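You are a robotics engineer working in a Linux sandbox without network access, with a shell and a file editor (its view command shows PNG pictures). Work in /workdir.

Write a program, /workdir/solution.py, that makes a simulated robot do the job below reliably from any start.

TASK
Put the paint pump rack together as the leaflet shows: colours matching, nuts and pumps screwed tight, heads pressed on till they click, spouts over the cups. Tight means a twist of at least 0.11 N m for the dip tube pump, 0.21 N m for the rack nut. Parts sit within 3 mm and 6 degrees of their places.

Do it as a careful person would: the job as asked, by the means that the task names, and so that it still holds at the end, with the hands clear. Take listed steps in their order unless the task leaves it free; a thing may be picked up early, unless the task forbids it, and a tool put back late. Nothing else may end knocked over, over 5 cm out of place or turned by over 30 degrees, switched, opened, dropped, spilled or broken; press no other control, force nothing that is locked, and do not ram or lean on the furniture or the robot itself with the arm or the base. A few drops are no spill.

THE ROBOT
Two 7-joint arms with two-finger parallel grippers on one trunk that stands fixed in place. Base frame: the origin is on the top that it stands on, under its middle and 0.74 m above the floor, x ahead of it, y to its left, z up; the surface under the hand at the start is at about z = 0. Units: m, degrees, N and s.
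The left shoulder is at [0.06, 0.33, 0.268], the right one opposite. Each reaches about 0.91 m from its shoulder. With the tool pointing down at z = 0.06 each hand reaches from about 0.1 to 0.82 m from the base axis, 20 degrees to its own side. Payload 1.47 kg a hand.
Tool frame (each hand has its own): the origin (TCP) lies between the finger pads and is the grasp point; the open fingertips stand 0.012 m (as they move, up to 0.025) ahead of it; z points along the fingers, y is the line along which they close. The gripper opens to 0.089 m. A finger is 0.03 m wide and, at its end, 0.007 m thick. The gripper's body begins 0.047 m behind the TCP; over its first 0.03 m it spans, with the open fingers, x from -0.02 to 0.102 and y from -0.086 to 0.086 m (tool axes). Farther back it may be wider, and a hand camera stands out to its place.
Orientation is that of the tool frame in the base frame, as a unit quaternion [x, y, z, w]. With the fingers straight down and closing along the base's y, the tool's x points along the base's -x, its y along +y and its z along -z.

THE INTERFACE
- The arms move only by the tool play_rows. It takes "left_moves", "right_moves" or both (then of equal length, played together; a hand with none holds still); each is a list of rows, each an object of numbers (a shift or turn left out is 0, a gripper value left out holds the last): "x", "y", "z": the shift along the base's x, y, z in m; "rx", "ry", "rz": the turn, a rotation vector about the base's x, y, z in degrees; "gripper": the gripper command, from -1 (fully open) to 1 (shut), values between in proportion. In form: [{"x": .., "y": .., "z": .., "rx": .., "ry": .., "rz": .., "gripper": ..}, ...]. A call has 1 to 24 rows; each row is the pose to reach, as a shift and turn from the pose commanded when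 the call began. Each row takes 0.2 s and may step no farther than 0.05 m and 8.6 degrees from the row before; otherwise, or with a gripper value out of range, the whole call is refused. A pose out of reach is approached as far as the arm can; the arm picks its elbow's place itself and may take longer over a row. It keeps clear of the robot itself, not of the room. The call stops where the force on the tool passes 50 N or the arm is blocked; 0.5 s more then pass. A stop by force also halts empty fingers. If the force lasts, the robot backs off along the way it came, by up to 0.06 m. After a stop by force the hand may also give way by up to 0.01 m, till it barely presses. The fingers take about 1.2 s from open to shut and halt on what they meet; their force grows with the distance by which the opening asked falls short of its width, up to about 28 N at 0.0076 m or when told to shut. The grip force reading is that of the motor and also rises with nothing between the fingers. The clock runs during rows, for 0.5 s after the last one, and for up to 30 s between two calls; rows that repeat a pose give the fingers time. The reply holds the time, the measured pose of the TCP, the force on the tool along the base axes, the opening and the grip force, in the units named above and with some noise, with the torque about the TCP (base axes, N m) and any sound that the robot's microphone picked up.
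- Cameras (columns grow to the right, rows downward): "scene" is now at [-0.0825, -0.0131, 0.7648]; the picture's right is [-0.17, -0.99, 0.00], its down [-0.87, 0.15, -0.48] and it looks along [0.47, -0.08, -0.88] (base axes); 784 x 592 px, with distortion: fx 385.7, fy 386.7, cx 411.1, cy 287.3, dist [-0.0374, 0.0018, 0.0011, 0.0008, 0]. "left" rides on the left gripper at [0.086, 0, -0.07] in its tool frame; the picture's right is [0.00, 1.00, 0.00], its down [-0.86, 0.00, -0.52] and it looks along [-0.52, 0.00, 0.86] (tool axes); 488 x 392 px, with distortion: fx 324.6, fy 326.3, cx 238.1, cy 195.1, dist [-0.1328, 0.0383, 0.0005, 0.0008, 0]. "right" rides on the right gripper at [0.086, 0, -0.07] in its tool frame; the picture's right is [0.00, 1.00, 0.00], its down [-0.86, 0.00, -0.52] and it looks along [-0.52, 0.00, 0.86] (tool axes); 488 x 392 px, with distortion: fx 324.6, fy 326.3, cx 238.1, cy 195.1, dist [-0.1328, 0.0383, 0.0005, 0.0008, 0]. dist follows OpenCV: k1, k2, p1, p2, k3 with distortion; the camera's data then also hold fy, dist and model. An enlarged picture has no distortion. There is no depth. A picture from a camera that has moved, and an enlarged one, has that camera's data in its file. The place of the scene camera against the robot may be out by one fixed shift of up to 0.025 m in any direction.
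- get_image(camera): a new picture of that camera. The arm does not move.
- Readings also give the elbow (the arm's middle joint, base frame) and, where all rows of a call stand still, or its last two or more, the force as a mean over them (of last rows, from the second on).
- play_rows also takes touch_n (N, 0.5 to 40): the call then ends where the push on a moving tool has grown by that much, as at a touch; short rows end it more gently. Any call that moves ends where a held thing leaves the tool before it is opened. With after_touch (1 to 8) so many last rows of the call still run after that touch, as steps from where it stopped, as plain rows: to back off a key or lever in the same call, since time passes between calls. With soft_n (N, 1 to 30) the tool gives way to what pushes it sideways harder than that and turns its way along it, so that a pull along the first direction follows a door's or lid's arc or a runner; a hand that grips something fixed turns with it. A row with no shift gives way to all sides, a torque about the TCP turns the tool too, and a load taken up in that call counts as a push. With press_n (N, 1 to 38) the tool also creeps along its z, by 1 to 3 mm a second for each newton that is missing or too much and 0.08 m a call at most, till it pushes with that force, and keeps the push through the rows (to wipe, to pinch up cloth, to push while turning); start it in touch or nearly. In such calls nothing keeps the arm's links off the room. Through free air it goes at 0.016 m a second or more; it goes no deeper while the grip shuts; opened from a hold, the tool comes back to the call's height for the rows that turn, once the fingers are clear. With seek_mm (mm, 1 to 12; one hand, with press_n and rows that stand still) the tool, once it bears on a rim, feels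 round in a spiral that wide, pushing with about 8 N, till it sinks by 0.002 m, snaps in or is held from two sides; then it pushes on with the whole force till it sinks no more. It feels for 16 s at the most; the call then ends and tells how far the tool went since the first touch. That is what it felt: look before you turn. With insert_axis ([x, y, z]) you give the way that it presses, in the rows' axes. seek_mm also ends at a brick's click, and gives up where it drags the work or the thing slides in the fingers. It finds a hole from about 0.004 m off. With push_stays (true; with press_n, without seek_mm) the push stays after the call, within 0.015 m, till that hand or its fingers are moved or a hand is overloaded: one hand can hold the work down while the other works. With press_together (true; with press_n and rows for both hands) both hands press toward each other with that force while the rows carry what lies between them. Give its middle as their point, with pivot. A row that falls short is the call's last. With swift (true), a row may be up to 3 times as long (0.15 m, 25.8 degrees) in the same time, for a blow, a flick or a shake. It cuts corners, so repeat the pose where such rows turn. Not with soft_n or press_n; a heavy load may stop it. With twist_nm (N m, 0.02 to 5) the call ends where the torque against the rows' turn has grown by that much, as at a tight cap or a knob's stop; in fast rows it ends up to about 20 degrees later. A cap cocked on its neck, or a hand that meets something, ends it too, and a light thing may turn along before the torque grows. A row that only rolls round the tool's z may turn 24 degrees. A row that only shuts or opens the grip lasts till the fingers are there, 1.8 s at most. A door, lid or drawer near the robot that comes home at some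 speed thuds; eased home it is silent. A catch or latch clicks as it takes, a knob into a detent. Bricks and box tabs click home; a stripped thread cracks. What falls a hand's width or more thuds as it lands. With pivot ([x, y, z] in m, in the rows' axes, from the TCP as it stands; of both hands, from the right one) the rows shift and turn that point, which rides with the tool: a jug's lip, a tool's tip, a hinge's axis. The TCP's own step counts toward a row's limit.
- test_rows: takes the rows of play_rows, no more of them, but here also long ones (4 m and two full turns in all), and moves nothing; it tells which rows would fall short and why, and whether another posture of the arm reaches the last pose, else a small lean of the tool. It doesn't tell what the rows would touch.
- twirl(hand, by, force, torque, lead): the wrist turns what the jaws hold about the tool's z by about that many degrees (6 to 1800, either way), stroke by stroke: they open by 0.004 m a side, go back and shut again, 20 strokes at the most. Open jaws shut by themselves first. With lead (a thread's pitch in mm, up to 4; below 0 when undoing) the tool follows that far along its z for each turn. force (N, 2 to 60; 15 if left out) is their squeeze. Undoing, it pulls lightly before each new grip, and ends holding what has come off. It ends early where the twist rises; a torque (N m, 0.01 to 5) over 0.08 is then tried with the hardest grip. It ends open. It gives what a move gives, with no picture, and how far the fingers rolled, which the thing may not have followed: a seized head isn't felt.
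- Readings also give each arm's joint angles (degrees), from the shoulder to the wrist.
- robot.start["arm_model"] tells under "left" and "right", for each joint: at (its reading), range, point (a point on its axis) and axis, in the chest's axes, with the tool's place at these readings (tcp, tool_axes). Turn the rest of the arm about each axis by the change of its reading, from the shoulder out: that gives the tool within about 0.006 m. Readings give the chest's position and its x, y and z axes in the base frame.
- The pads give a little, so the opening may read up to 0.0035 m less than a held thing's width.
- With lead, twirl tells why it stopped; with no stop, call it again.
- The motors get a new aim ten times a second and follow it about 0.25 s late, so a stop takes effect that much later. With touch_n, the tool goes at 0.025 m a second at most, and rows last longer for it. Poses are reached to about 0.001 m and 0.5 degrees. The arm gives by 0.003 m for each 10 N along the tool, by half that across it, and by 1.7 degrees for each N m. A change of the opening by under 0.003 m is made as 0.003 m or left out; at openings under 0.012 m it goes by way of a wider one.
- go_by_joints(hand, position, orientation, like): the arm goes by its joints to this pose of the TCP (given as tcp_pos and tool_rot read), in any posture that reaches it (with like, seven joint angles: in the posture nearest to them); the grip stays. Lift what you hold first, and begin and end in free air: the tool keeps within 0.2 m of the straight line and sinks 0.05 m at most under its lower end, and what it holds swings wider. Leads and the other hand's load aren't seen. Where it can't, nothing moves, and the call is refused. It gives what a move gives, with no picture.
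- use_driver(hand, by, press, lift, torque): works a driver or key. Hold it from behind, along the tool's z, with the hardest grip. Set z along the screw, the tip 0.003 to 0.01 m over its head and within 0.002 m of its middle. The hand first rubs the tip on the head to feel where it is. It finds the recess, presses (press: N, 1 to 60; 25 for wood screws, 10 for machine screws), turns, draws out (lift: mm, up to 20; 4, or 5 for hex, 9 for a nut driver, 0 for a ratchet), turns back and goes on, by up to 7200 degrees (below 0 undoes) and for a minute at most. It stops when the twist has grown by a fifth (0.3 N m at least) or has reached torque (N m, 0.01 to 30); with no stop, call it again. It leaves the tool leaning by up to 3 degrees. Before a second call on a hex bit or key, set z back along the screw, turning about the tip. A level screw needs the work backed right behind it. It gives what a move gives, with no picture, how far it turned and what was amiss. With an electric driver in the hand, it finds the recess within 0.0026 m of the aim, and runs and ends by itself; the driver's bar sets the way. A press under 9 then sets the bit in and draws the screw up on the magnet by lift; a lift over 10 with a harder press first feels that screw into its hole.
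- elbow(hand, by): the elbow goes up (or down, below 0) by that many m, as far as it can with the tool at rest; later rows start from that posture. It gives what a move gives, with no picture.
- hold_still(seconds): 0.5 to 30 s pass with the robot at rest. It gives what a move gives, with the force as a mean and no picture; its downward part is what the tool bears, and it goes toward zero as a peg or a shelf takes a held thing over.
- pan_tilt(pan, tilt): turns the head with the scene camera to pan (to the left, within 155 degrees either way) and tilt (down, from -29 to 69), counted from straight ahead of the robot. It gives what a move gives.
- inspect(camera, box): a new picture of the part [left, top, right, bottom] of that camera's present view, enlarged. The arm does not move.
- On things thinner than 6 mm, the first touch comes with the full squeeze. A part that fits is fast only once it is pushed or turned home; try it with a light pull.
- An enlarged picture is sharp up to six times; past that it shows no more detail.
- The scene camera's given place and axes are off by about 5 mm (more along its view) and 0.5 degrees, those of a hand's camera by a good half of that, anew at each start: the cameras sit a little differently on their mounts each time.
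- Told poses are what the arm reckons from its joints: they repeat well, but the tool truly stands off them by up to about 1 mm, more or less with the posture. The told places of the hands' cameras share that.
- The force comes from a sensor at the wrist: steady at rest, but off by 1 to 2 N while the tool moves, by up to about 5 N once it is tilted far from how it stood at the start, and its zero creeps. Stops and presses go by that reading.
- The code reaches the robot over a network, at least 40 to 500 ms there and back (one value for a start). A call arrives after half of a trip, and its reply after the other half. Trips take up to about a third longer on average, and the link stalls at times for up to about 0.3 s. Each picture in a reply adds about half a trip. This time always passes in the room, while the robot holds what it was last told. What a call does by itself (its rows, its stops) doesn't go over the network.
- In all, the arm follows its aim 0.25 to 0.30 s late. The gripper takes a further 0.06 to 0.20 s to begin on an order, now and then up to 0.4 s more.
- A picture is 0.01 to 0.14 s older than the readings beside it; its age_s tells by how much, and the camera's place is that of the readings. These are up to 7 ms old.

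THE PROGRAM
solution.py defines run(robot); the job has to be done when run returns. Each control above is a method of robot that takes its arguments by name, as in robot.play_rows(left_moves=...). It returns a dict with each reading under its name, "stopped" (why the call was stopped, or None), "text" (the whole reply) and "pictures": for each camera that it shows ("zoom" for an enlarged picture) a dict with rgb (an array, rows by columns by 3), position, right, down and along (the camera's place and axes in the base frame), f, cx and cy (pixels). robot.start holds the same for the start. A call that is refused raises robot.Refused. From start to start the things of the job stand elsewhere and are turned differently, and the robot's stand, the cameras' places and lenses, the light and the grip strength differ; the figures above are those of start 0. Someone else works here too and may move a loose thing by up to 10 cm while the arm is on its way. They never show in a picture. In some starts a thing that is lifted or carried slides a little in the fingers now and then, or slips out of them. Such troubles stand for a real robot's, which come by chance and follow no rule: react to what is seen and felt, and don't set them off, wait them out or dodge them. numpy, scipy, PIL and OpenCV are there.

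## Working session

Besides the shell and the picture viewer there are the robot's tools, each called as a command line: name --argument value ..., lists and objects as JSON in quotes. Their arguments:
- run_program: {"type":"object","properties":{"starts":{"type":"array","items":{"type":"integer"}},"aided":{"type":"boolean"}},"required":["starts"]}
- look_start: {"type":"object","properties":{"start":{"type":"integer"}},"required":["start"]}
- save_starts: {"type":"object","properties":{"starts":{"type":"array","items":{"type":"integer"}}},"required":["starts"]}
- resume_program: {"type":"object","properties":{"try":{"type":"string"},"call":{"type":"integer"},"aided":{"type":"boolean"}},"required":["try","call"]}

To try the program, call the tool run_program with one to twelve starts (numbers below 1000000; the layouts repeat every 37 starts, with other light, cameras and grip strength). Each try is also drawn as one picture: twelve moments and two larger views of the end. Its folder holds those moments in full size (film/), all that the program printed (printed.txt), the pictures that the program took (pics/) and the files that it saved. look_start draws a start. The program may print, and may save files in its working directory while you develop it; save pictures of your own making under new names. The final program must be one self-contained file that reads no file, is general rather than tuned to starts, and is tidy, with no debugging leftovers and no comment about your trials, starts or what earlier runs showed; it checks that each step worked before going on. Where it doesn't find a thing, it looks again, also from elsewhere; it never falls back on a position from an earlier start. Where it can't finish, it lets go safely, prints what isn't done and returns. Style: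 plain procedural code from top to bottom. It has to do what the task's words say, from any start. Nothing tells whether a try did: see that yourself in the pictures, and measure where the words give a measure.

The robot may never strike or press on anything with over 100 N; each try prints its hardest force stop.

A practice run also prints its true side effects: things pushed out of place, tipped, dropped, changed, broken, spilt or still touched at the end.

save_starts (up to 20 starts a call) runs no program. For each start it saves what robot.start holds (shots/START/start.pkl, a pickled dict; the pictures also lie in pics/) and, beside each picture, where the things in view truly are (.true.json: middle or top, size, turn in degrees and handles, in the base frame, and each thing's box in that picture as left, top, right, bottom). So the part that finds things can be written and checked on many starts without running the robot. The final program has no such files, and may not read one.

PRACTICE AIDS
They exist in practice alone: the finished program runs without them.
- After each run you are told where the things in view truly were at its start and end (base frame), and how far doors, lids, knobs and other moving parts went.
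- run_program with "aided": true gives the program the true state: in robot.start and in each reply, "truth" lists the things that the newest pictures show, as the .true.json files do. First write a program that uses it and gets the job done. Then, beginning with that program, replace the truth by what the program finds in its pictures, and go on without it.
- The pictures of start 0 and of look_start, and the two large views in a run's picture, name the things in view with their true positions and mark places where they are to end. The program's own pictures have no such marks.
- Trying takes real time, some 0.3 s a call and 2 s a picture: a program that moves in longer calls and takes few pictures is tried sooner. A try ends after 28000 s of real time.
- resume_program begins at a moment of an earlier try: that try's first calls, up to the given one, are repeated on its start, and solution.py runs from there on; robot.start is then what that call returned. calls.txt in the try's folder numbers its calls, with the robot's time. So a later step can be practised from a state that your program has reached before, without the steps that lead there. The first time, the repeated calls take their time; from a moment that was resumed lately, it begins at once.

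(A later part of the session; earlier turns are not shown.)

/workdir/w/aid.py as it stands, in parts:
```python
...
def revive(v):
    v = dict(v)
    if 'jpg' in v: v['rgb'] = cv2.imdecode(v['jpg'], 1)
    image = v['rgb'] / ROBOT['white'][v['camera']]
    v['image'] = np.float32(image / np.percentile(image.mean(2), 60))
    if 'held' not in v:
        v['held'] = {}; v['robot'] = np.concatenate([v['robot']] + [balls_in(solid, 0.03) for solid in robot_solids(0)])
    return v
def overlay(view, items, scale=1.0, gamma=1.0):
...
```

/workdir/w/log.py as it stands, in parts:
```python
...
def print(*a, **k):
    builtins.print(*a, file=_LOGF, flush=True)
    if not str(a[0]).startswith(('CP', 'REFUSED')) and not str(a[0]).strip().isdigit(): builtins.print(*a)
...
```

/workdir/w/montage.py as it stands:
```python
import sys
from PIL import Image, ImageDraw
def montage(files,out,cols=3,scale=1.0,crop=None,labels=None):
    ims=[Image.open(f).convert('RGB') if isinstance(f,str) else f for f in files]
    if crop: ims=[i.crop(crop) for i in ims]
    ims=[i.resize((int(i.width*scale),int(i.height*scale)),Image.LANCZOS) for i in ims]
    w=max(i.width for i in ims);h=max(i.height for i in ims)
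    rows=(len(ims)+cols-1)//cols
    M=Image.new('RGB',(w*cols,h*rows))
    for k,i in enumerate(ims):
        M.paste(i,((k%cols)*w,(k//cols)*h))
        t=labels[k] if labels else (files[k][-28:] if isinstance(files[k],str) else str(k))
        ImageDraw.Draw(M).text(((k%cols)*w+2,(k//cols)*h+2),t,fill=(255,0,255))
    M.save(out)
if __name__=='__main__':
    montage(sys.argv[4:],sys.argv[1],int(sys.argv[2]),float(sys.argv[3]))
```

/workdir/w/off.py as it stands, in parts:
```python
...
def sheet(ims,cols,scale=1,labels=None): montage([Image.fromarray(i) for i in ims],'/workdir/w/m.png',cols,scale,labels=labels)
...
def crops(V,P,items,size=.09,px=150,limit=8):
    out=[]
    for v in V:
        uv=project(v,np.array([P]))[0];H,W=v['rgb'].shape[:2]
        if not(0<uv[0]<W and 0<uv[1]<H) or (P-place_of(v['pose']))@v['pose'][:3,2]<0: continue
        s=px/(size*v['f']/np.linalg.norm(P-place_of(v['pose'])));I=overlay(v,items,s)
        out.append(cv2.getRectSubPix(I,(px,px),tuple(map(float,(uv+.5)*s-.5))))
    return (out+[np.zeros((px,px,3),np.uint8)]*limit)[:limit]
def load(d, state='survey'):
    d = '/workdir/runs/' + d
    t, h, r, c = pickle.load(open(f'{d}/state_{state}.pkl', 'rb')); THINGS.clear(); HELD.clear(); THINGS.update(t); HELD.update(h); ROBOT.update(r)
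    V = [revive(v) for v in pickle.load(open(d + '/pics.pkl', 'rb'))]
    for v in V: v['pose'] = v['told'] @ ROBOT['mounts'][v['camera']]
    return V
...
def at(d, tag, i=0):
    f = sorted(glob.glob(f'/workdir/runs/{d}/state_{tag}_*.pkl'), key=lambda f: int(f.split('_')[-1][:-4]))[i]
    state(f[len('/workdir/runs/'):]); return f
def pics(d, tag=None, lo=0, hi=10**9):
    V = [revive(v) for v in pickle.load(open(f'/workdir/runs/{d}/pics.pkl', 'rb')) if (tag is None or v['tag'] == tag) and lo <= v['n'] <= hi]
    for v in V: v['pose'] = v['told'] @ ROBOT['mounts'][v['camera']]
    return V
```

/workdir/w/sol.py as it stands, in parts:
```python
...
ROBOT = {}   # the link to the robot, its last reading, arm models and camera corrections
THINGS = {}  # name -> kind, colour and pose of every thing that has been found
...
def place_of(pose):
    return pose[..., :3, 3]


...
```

run_program --starts '[8,9,10,11]' --aided true

```text
start 8: the program ran to its end; ended at 1206 s after 705 calls; force stops 0; side effects: none; picture: runs/034_start8/film.png
truly, at the start (base frame, m): pump rack base middle [0.383, -0.048, 0.066], turned -90.0 degrees; square bottle middle [0.468, 0.252, 0.061], turned -18.0 degrees; drip cup middle [0.246, 0.247, 0.02], turned -13.0 degrees; square bottle middle [0.616, 0.354, 0.061], turned 61.0 degrees; drip cup middle [0.348, 0.319, 0.02], turned 89.0 degrees; square bottle middle [0.47, 0.412, 0.061], turned 11.0 degrees; drip cup middle [0.155, 0.212, 0.02], turned 115.0 degrees; neck plate middle [0.179, -0.019, 0.004], turned 63.0 degrees; dip tube pump middle [0.317, -0.564, 0.019], turned -32.0 degrees; pump head middle [0.326, -0.446, 0.014], turned 132.0 degrees; dip tube pump middle [0.26, -0.507, 0.019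], turned 26.0 degrees; pump head middle [0.218, -0.263, 0.014], turned 107.0 degrees; dip tube pump middle [0.273, -0.148, 0.019], turned 136.0 degrees; pump head middle [0.547, -0.522, 0.014], turned -104.0 degrees; rack nut middle [0.504, -0.02, 0.01], turned -141.0 degrees; rack nut middle [0.289, -0.325, 0.01], turned -70.0 degrees
truly, at the end (base frame, m): pump rack base middle [0.383, -0.048, 0.066], turned -90.0 degrees; square bottle middle [0.407, 0.037, 0.078], turned -90.0 degrees; drip cup middle [0.35, -0.134, 0.037], turned -88.0 degrees; square bottle middle [0.586, 0.159, 0.033], turned -36.0 degrees; drip cup middle [0.35, -0.006, 0.034], turned -36.0 degrees; square bottle middle [0.45, 0.425, 0.026], turned 96.0 degrees; drip cup middle [0.202, -0.069, 0.017], turned 137.0 degrees; neck plate middle [0.179, -0.019, 0.004], turned 63.0 degrees; dip tube pump middle [0.408, 0.034, 0.115], turned -158.0 degrees; pump head middle [0.568, -0.445, 0.01], turned 29.0 degrees; dip tube pump middle [0.221, -0.528, 0.019], turned -151.0 degrees; pump head middle [0.416, -0.068, 0.038], turned -10.0 degrees; dip tube pump middle [0.507, 0.035, 0.019], turned 145.0 degrees; pump head middle [0.559, -0.124, 0.031], turned -84.0 degrees; rack nut middle [0.613, 0.256, 0.01], turned 74.0 degrees; rack nut middle [0.418, -0.124, 0.031], turned -169.0 degrees
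yellow bottle travel h 0.23 moved [0.08 0.12] z 0.033 tilt 90
blue bottle travel h 0.15 moved [-0.06  0.1 ] z 0.026 tilt 90
nut 1 descent h 0.27 moved [0.21 0.15] z 0.01 tilt 0
nut 2 descent h 0.23 moved [0.01 0.08] z 0.031 tilt 90
red pump descent h 0.27 moved [ 0. -0.] z 0.115 tilt 13
yellow pump lift h 0.06 moved [-0.03 -0.04] z 0.019 tilt 90
blue pump descent h 0.27 moved [0.1  0.17] z 0.019 tilt 90
cup 1 descent h 0.14 moved [0.01 0.03] z 0.04 tilt 100
cup 2 travel h 0.16 moved [-0.14 -0.02] z 0.017 tilt 84
cup 3 descent h 0.15 moved [0. 0.] z 0.037 tilt 0
red head travel h 0.23 moved [ 0.12 -0.15] z 0.01 tilt 85
yellow head travel h 0.27 moved [0.04 0.05] z 0.038 tilt 55
blue head descent h 0.22 moved [0.15 0.01] z 0.031 tilt 145

start 9: the program ran to its end; ended at 2118 s after 962 calls; force stops 0; side effects: none; picture: runs/034_start9/film.png
truly, at the start (base frame, m): pump rack base middle [0.429, -0.037, 0.066], turned -94.0 degrees; square bottle middle [0.582, 0.325, 0.061], turned -97.0 degrees; drip cup middle [0.29, 0.359, 0.02], turned 52.0 degrees; square bottle middle [0.162, 0.243, 0.061], turned 155.0 degrees; drip cup middle [0.11, 0.108, 0.02], turned 68.0 degrees; square bottle middle [0.478, 0.307, 0.061], turned -122.0 degrees; drip cup middle [0.293, 0.23, 0.02], turned -21.0 degrees; neck plate middle [0.278, -0.078, 0.004], turned -92.0 degrees; pump head middle [0.328, -0.463, 0.014], turned 175.0 degrees; dip tube pump middle [0.329, -0.555, 0.015], turned -131.0 degrees; pump head middle [0.178, -0.188, 0.014], turned -50.0 degrees; dip tube pump middle [0.488, -0.392, 0.015], turned -28.0 degrees; pump head middle [0.256, -0.337, 0.014], turned -63.0 degrees; rack nut middle [0.099, 0.0, 0.01], turned -48.0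 degrees; rack nut middle [0.162, -0.085, 0.01], turned 175.0 degrees; drying stand middle [0.399, -0.395, 0.054], turned -84.0 degrees
truly, at the end (base frame, m): pump rack base middle [0.428, -0.037, 0.066], turned -94.0 degrees; square bottle middle [0.459, 0.046, 0.078], turned 176.0 degrees; drip cup middle [0.28, 0.186, 0.02], turned 11.0 degrees; square bottle middle [0.453, -0.04, 0.078], turned 86.0 degrees; drip cup middle [0.405, 0.001, 0.039], turned 180.0 degrees; square bottle middle [0.446, -0.123, 0.078], turned 176.0 degrees; drip cup middle [0.401, -0.077, 0.035], turned -171.0 degrees; neck plate middle [0.277, -0.078, 0.004], turned -91.0 degrees; dip tube pump middle [0.459, 0.046, 0.11], turned 175.0 degrees; pump head middle [0.285, -0.014, 0.015], turned 36.0 degrees; dip tube pump middle [0.431, 0.239, 0.019], turned -90.0 degrees; pump head middle [0.334, -0.225, 0.01], turned -64.0 degrees; dip tube pump middle [0.446, -0.123, 0.11], turned 41.0 degrees; pump head middle [0.414, -0.209, 0.027], turned 4.0 degrees; rack nut middle [0.407, 0.085, 0.031], turned -141.0 degrees; rack nut middle [0.463, 0.111, 0.139], turned -161.0 degrees
plate lift h 0.07 moved [-0.  0.] z 0.004 tilt 0
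nut 1 descent h 0.22 moved [-0.06 -0.03] z 0.031 tilt 90
nut 2 descent h 0.24 moved [0. 0.] z 0.139 tilt 0
red pump descent h 0.27 moved [-0.  0.] z 0.11 tilt 0
yellow pump travel h 0.23 moved [-0.06  0.01] z 0.019 tilt 90
blue pump descent h 0.27 moved [0. 0.] z 0.11 tilt 0
cup 1 descent h 0.15 moved [0.01 0.04] z 0.039 tilt 96
cup 2 travel h 0.19 moved [-0.    0.04] z 0.035 tilt 83
cup 3 TROUBLE the cup 3 could not be picked up
red head descent h 0.23 moved [-0.17 -0.06] z 0.015 tilt 77
yellow head travel h 0.23 moved [-0.01 -0.09] z 0.01 tilt 85
blue head travel h 0.28 moved [-0.01 -0.04] z 0.027 tilt 155

start 10: the program ran to its end; ended at 1470 s after 919 calls; force stops 0; side effects: none; picture: runs/034_start10/film.png
truly, at the start (base frame, m): pump rack base middle [0.388, 0.093, 0.066], turned -90.0 degrees; drip cup middle [0.316, 0.435, 0.02], turned -175.0 degrees; square bottle middle [0.368, 0.348, 0.061], turned 135.0 degrees; drip cup middle [0.569, 0.449, 0.02], turned 79.0 degrees; square bottle middle [0.339, 0.559, 0.061], turned -52.0 degrees; drip cup middle [0.457, 0.587, 0.02], turned 166.0 degrees; neck plate middle [0.239, 0.15, 0.004], turned -81.0 degrees; dip tube pump middle [0.176, -0.059, 0.019], turned -31.0 degrees; pump head middle [0.577, -0.219, 0.014], turned 119.0 degrees; dip tube pump middle [0.196, -0.274, 0.015], turned 129.0 degrees; pump head middle [0.111, 0.135, 0.014], turned -117.0 degrees; dip tube pump middle [0.375, -0.157, 0.019], turned -14.0 degrees; pump head middle [0.205, -0.337, 0.013], turned -91.0 degrees; rack nut middle [0.184, 0.376, 0.01], turned 1.0 degrees; rack nut middle [0.185, -0.208, 0.01], turned 50.0 degrees; drying stand middle [0.424, -0.215, 0.054], turned -90.0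 degrees
truly, at the end (base frame, m): pump rack base middle [0.388, 0.093, 0.066], turned -90.0 degrees; square bottle middle [0.413, 0.178, 0.078], turned 90.0 degrees; drip cup middle [0.518, 0.246, 0.018], turned 150.0 degrees; square bottle middle [0.413, 0.093, 0.078], turned 90.0 degrees; drip cup middle [0.354, 0.09, 0.041], turned 76.0 degrees; square bottle middle [0.411, 0.008, 0.078], turned 180.0 degrees; drip cup middle [0.36, -0.242, 0.017], turned 15.0 degrees; neck plate middle [0.412, 0.094, 0.118], turned -90.0 degrees; dip tube pump middle [0.413, 0.178, 0.11], turned -140.0 degrees; pump head middle [0.398, 0.355, 0.014], turned -2.0 degrees; dip tube pump middle [0.413, 0.093, 0.11], turned 177.0 degrees; pump head middle [0.308, 0.146, 0.02], turned -141.0 degrees; dip tube pump middle [0.412, -0.338, 0.019], turned -108.0 degrees; pump head middle [-0.001, -0.155, 0.01], turned -154.0 degrees; rack nut middle [0.224, 0.131, 0.01], turned -112.0 degrees; rack nut middle [0.381, -0.066, 0.031], turned 140.0 degrees
nut 1 travel h 0.21 moved [0.06 0.08] z 0.031 tilt 90
nut 2 lift h 0.07 moved [ 0.02 -0.06] z 0.01 tilt 0
red pump descent h 0.27 moved [0. 0.] z 0.11 tilt 0
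yellow pump descent h 0.27 moved [ 0.   -0.43] z 0.019 tilt 90
blue pump TROUBLE the blue pump is nowhere to be seen
cup 1 travel h 0.27 moved [0.1  0.05] z 0.018 tilt 84
cup 2 descent h 0.15 moved [ 0.01 -0.25] z 0.017 tilt 84
cup 3 travel h 0.17 moved [-0. -0.] z 0.041 tilt 18
red head descent h 0.25 moved [-0.01  0.18] z 0.014 tilt 180
yellow head travel h 0.23 moved [0.03 0.  ] z 0.02 tilt 86
blue head travel h 0.28 moved [-0.39 -0.03] z 0.01 tilt 85

start 11: the program ran to its end; ended at 1297 s after 726 calls; force stops 0; side effects: none; picture: runs/034_start11/film.png
truly, at the start (base frame, m): pump rack base middle [0.354, -0.088, 0.066], turned -90.0 degrees; square bottle middle [0.536, 0.281, 0.061], turned 171.0 degrees; drip cup middle [0.268, 0.134, 0.02], turned 30.0 degrees; square bottle middle [0.368, 0.16, 0.061], turned 161.0 degrees; drip cup middle [0.193, 0.346, 0.02], turned -45.0 degrees; square bottle middle [0.285, 0.245, 0.061], turned 27.0 degrees; drip cup middle [0.051, 0.182, 0.02], turned -5.0 degrees; neck plate middle [0.197, -0.107, 0.004], turned -89.0 degrees; dip tube pump middle [0.289, -0.312, 0.019], turned 172.0 degrees; pump head middle [0.206, -0.389, 0.014], turned -37.0 degrees; dip tube pump middle [0.313, -0.436, 0.019], turned -163.0 degrees; pump head middle [0.127, -0.011, 0.014], turned 180.0 degrees; dip tube pump middle [0.105, -0.194, 0.019], turned 42.0 degrees; rack nut middle [0.16, 0.171, 0.01], turned -120.0 degrees; rack nut middle [0.039, -0.144, 0.01], turned 176.0 degrees; drying stand middle [0.387, -0.403, 0.054], turned -90.0 degrees
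truly, at the end (base frame, m): pump rack base middle [0.354, -0.088, 0.066], turned -90.0 degrees; square bottle middle [0.378, -0.004, 0.078], turned 90.0 degrees; drip cup middle [0.363, 0.155, 0.02], turned -107.0 degrees; square bottle middle [0.377, -0.089, 0.078], turned 180.0 degrees; drip cup middle [0.357, 0.418, 0.018], turned -148.0 degrees; square bottle middle [0.299, 0.233, 0.061], turned 3.0 degrees; drip cup middle [0.168, 0.168, 0.02], turned 20.0 degrees; neck plate middle [0.378, -0.089, 0.118], turned -91.0 degrees; dip tube pump middle [0.464, -0.055, 0.015], turned -138.0 degrees; pump head middle [0.374, -0.209, 0.041], turned 55.0 degrees; dip tube pump middle [0.377, -0.089, 0.11], turned 88.0 degrees; pump head middle [0.307, -0.194, 0.031], turned -26.0 degrees; dip tube pump middle [0.273, -0.166, 0.02], turned -130.0 degrees; pump head middle [0.465, -0.181, 0.014], turned -165.0 degrees; rack nut middle [0.317, 0.183, 0.01], turned 9.0 degrees; rack nut middle [0.634, 0.254, 0.01], turned -156.0 degrees
blue bottle TROUBLE the blue bottle has slipped in the fingers
nut 1 travel h 0.18 moved [0.09 0.03] z 0.01 tilt 0
nut 2 descent h 0.24 moved [0.25 0.19] z 0.01 tilt 0
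red pump travel h 0.29 moved [-0.01 -0.04] z 0.015 tilt 80
yellow pump descent h 0.27 moved [0. 0.] z 0.11 tilt 0
blue pump travel h 0.26 moved [-0.06 -0.  ] z 0.02 tilt 91
cup 1 travel h 0.16 moved [0.05 0.12] z 0.018 tilt 84
cup 2 travel h 0.15 moved [0.06 0.08] z 0.02 tilt 180
cup 3 travel h 0.15 moved [-0.07  0.08] z 0.02 tilt 0
red head travel h 0.20 moved [0.05 0.05] z 0.041 tilt 85
yellow head descent h 0.28 moved [-0.07 -0.1 ] z 0.031 tilt 0
blue head descent h 0.26 moved [ 0.09 -0.01] z 0.014 tilt 180
```

```bash
cd /workdir && awk '/DROP cup 2/{p=1} /DROP red head/{p=0} p' runs/034_start9/log.txt | cut -c1-150 | head -40; echo; awk '/DROP red pump/{p=1} /DROP cup 1/{p=0} p' runs/034_start10/log.txt | cut -c1-150; echo;  awk '/CP blue_bottle/{p=1} /CP plate/{p=0} p' runs/034_start11/log.txt | cut -c1-190; grep -h "survey" runs/034*/log.txt
```

```text
  1146 DROP cup 2 travel [ 0.39  -0.121  0.185] [-0.   -0.   -0.06]
CP drop_cup_2 593 t 1189.8 real 823
  1190  plan cup 3  None cpu 28.4
  1190  plan cup 3 relay ('left', 1.0, 0.014, 0.038, 'lean', 15, 'way', [0.0, 0.0, 0.03]) cpu 0.7
  1253   set_down cup 3
  1256   hold 0.52 ([0.0, -0.2, -0.9], [-0.0, -0.2, -0.0]) w 0.0378
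  1256   recheck rack None ([-0.0, -0.0, 0.0], [0.0, -0.0, -0.0])
  1269  plan cup 3  None cpu 31.8
  1269  plan cup 3 relay ('right', 0.3, 0.014, 0.038, 'lean', 0, 'way', [0.0, 0.0, 0.03]) cpu 0.6
  1336   set_down cup 3
  1338   hold 0.63 ([0.1, -0.3, 0.3], [-0.5, -0.2, -0.0]) w 0.0387
  1351  plan cup 3  None cpu 30.9
  1351  plan cup 3 relay ('left', 0.9, 0.014, 0.038, 'lean', 0, 'way', [0.0, 0.0, 0.03]) cpu 0.5
  1396   recheck rack None ([-0.0, -0.0, -0.0], [-0.0, 0.0, 0.0])
  1420   set_down cup 3
  1422   hold 0.63 ([-0.1, -0.2, -0.4], [-0.0, 0.1, 0.0]) w 0.0387
  1422   recheck rack None ([-0.0, -0.0, -0.0], [-0.0, 0.0, 0.0])
  1435  plan cup 3  None cpu 30.7
  1435  plan cup 3 relay ('left', 0.9, 0.014, 0.038, 'lean', 0, 'way', [0.0, 0.0, 0.03]) cpu 0.5
  1468   recheck rack None ([-0.0, -0.0, -0.0], [-0.0, 0.0, 0.0])
  1491   set_down cup 3
  1492   hold 0.61 ([-0.6, -0.4, -0.6], [-0.0, 0.4, 0.0]) w 0.0387
  1492   recheck rack None ([-0.0, -0.0, -0.0], [-0.0, 0.0, 0.0])
  1506  plan cup 3  None cpu 30.8
  1506  plan cup 3 relay ('left', 0.9, 0.014, 0.038, 'lean', 0, 'way', [0.0, 0.0, 0.03]) cpu 0.6
  1539   recheck rack None ([-0.0, -0.0, -0.0], [-0.0, 0.0, 0.0])
  1562   set_down cup 3
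  1564   hold 0.61 ([0.4, -0.2, -0.5], [-0.1, 0.3, -0.0]) w 0.0387
  1564   recheck rack None ([-0.0, -0.0, -0.0], [-0.0, 0.0, 0.0])
  1577  plan cup 3  None cpu 39.7
  1577  plan cup 3 relay ('left', 0.9, 0.014, 0.038, 'lean', 0, 'way', [0.0, 0.0, 0.03]) cpu 0.7
  1610   recheck rack None ([-0.0, -0.0, -0.0], [-0.0, 0.0, 0.0])
  1633   set_down cup 3
  1635   hold 0.63 ([-0.4, -0.3, -0.4], [-0.0, 0.5, -0.0]) w 0.0387
  1635   recheck rack None ([-0.0, -0.0, -0.0], [-0.0, 0.0, 0.0])
  1649  plan cup 3  None cpu 41.6
  1649  plan cup 3 relay ('left', 0.9, 0.014, 0.038, 'lean', 0, 'way', [0.0, 0.0, 0.03]) cpu 0.8
  1682   recheck rack None ([-0.0, -0.0, -0.0], [-0.0, 0.0, 0.0])
  1706   set_down cup 3
  1707   hold 0.58 ([0.1, -0.2, -0.5], [0.0, -0.2, 0.0]) w 0.0384

   539 DROP red pump descent [0.413 0.178 0.266] [-0.   -0.   -0.02]
CP drop_red_pump 378 t 584.2 real 505
   584  plan yellow pump  None cpu 0.3
   584  plan yellow pump relay ('left', 7.5, 0.014, 0.038, 'lean', 105, 'way', [0.0, 0.0, 0.03]) cpu 0.3
   594   recheck yellow pump True ([-0.2, 1.0, -1.6], [-0.1, 0.0, -0.0])
   600   recheck yellow pump True ([-2.2, -0.4, 0.4], [-0.1, 0.4, -0.0])
   612   set_down yellow pump
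   614   hold 0.51 ([0.1, 0.1, -0.2], [-0.0, 0.8, 0.0]) w 0.0369
   624  plan yellow pump  ('left', 6.0, 0.014, 0.038, 'lean', 30, 'way', [0.0, 0.0, 0.03]) cpu 2.6
   633   recheck yellow pump True ([7.5, 0.3, -0.8], [-0.1, -0.0, -0.1])
   633   recheck blue pump None ([0.0, 0.0, 0.0], [0.0, 0.0, -0.0])
   633  plan yellow pump  ('right', 7.9, 0.014, 0.038, 'lean', 60, 'way', [0.0, 0.0, 0.03]) cpu 0.5
   650   recheck yellow pump True ([-2.0, -0.7, 2.2], [-0.1, 0.1, -0.1])
   650   recheck blue pump False ([0.0, 0.0, 0.0], [0.0, 0.0, -0.0])
   658   recheck yellow pump True ([-4.5, 0.2, 0.4], [0.1, -0.2, 0.0])
REFUSED go_by_joints it found no way there; nothing moved
REFUSED go_by_joints it found no way there; nothing moved
   681   ! play_rows heard: thud
   681 DROP yellow pump descent [0.411 0.092 0.266] [-0.   -0.   -0.02]
CP drop_yellow_pump 463 t 726.9 real 607
   727  plan blue pump  ('left', 4.7, 0.014, 0.038, 'lean', 30, 'way', [-0.03, 0.004, 0.004]) cpu 1.6
   739   recheck blue pump False ([0.0, 0.0, 0.0], [0.0, 0.0, -0.0])
   739   find blue pump
   746   found blue pump [ 0.223 -0.275  0.062] [0.42 0.71 0.56]
   746  plan blue pump  ('right', 1.7, 0.014, 0.038, 'lean', 0, 'way', [0.0, 0.03, 0.03]) cpu 1.1
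   764   recheck blue pump False ([0.0, 0.0, 0.0], [-0.0, 0.0, -0.0])
   764   find blue pump
   886   found blue pump [ 0.438 -0.344  0.038] [ 0.91 -0.24  0.34]
   886  plan blue pump  ('right', 11.8, 0.014, 0.038, 'lean', 15, 'way', [0.027, -0.007, 0.014]) cpu 0.8
   901   recheck blue pump True ([-32.9, 11.1, 37.2], [-12.6, -25.9, 7.1])
   901   recheck yellow pump False ([0.0, 0.0, 0.0], [0.0, 0.0, 0.0])
   901  plan blue pump  ('right', 3.9, 0.014, 0.038, 'lean', 0, 'way', [0.0, 0.0, 0.03]) cpu 1.0
   909   recheck blue pump None ([-0.0, 0.0, 0.0], [0.0, -0.0, 0.0])
   909   find blue pump
  1034  plan cup 1  ('left', 2.7, 0.014, 0.038, 'lean', 12, 'way', [0.0, 0.0, 0.03]) cpu 2.2
  1071   ! play_rows heard: thud

CP blue_bottle 142 t 269.8 real 249
   270  plan blue bottle  ('right', 0.9, 0.014, 0.052, 'lean', 0, 'way', [0.0, 0.0, 0.03]) cpu 0.2
   295   ! play_rows stopped in row 1 (right hand): the held thing left the tool; the commanded pose is now the measured one
   300   find blue bottle
   315   found blue bottle [0.299 0.228 0.   ] [-0.  0.  1.]
   146 survey missing []
CP survey 74 t 145.6 real 158
   161 survey missing []
CP survey 72 t 160.9 real 162
   160 survey missing []
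CP survey 73 t 160.1 real 157
   181 survey missing []
CP survey 74 t 181.2 real 175
```

```bash
cd /workdir/w && cat > t.py <<'E'
from off import *
d='034_start10'
at(d,'survey')
for n in THINGS:
    if 'pump' in n or 'head' in n or n=='stand': print(n, place_of(THINGS[n]['pose']).round(3), THINGS[n]['pose'][:3,2].round(2))
V=pics(d,None,0,600)
ims=[]
for v in V:
    if v['camera']=='scene' and v['n']<30 and v['n']>3: print(v['n']); ims.append(v)
sel=[v for v in V if v['camera']=='scene'][3:4]+[v for v in V if 378<v['n']<480 and v['tag']!='' and not v['held']][:11]
print([(v['n'],v['camera']) for v in sel])
sheet([cv2.resize(overlay(v,[(THINGS['blue pump'],THINGS['blue pump']['pose'])],1),(420,330)) for v in sel],4)
E
python3 t.py
```

```text
stand [ 0.424 -0.216  0.   ] [-0.  0.  1.]
red head [ 0.557 -0.231  0.   ] [-0. -0.  1.]
yellow head [0.131 0.124 0.   ] [0. 0. 1.]
blue head [ 0.228 -0.338  0.   ] [-0. -0.  1.]
red pump [ 0.157 -0.048  0.019] [-0.86  0.52 -0.02]
yellow pump [ 0.189 -0.295  0.019] [-0.32 -0.93  0.16]
blue pump [ 0.353 -0.155  0.019] [-0.99  0.12  0.01]
7
8
9
10
[(10, 'scene'), (383, 'left'), (384, 'scene'), (387, 'left'), (388, 'scene'), (407, 'left'), (408, 'scene'), (415, 'right'), (416, 'scene'), (419, 'right'), (420, 'scene'), (446, 'left')]
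```

View /workdir/w/m.png

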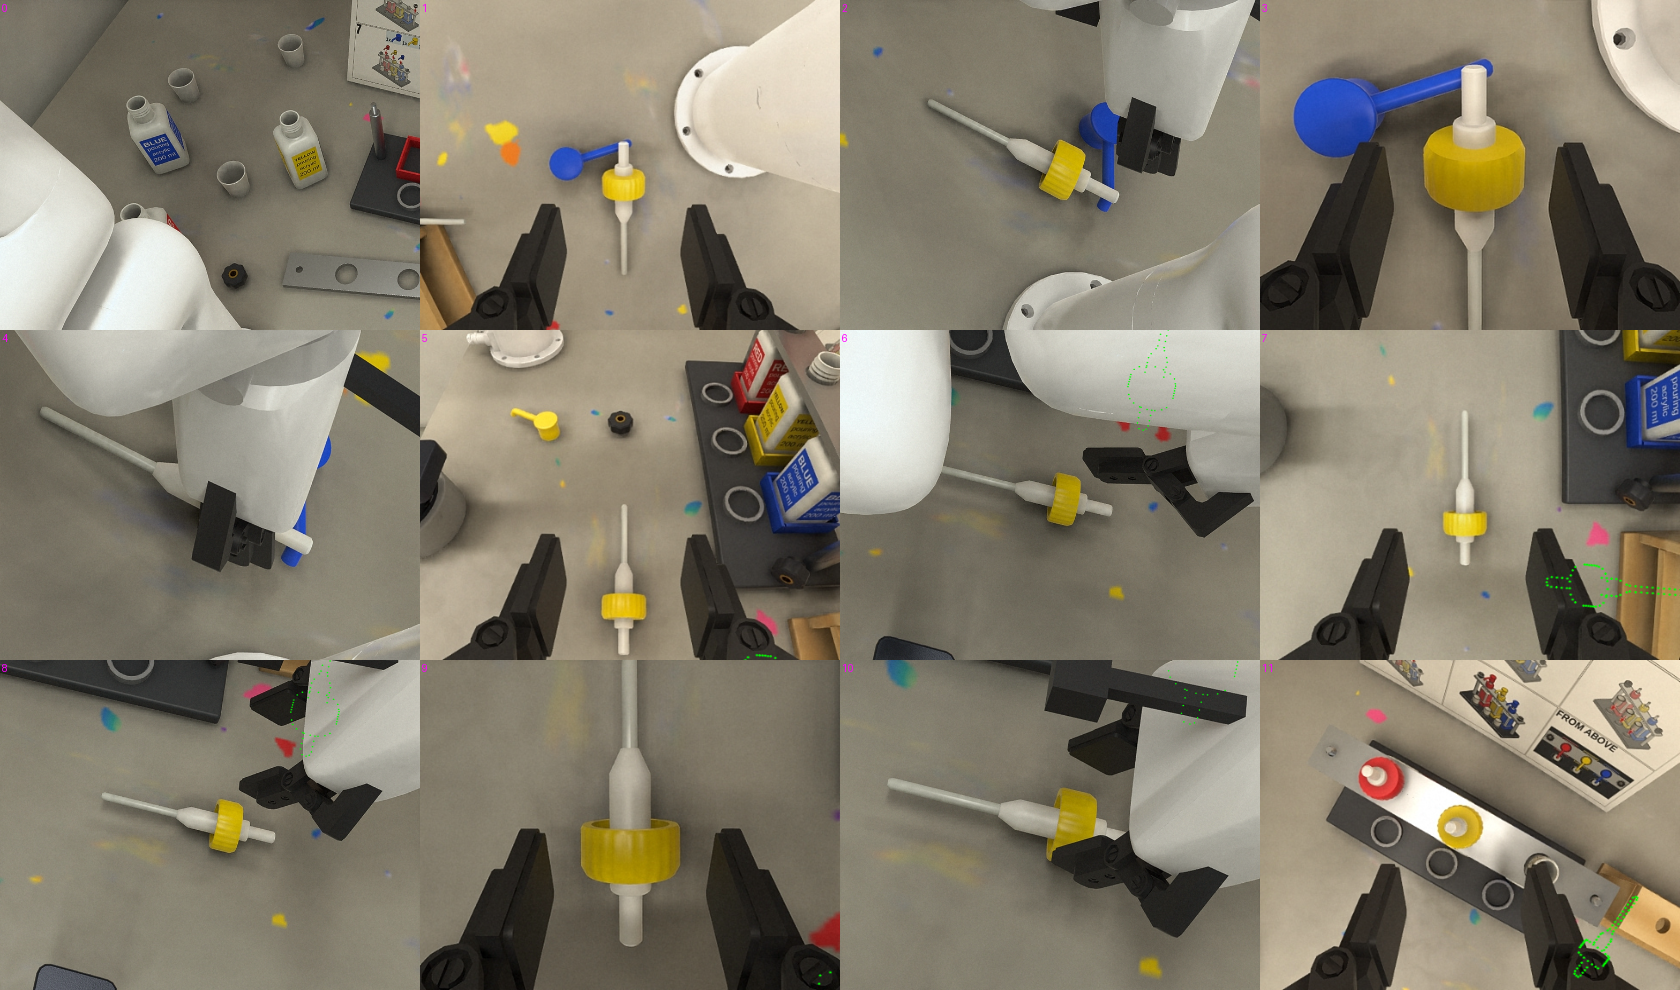

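```bash
cd /workdir/w && cat > dr.py <<'E'
from off import *
def cases(starts=(8,9,10,11)):
    for s in starts:
        d=f'034_start{s}'; P=pickle.load(open(f'/workdir/runs/{d}/pics.pkl','rb'))
        for D in pickle.load(open(f'/workdir/runs/{d}/drops.pkl','rb')):
            if (s,D['name'])==(10,'yellow pump'): continue
            at(d,'drop_'+D['name'].replace(' ','_'))
            V=[revive(v) for v in P if D['lo']<v['n']<=D['hi']]
            for v in V: v['pose']=v['told']@ROBOT['mounts'][v['camera']]
            yield s,D,V
E
cat > t.py <<'E'
from dr import *
ims=[]
for s,D,V in cases():
    if D['thing']['kind'] in ('nut','cup','head'):
        c=crops(V,np.array(D['truth']['centre']),[],size=.11,px=140,limit=3); ims+=c
sheet(ims,12)
E
python3 t.py
```

```text
(no output)
```

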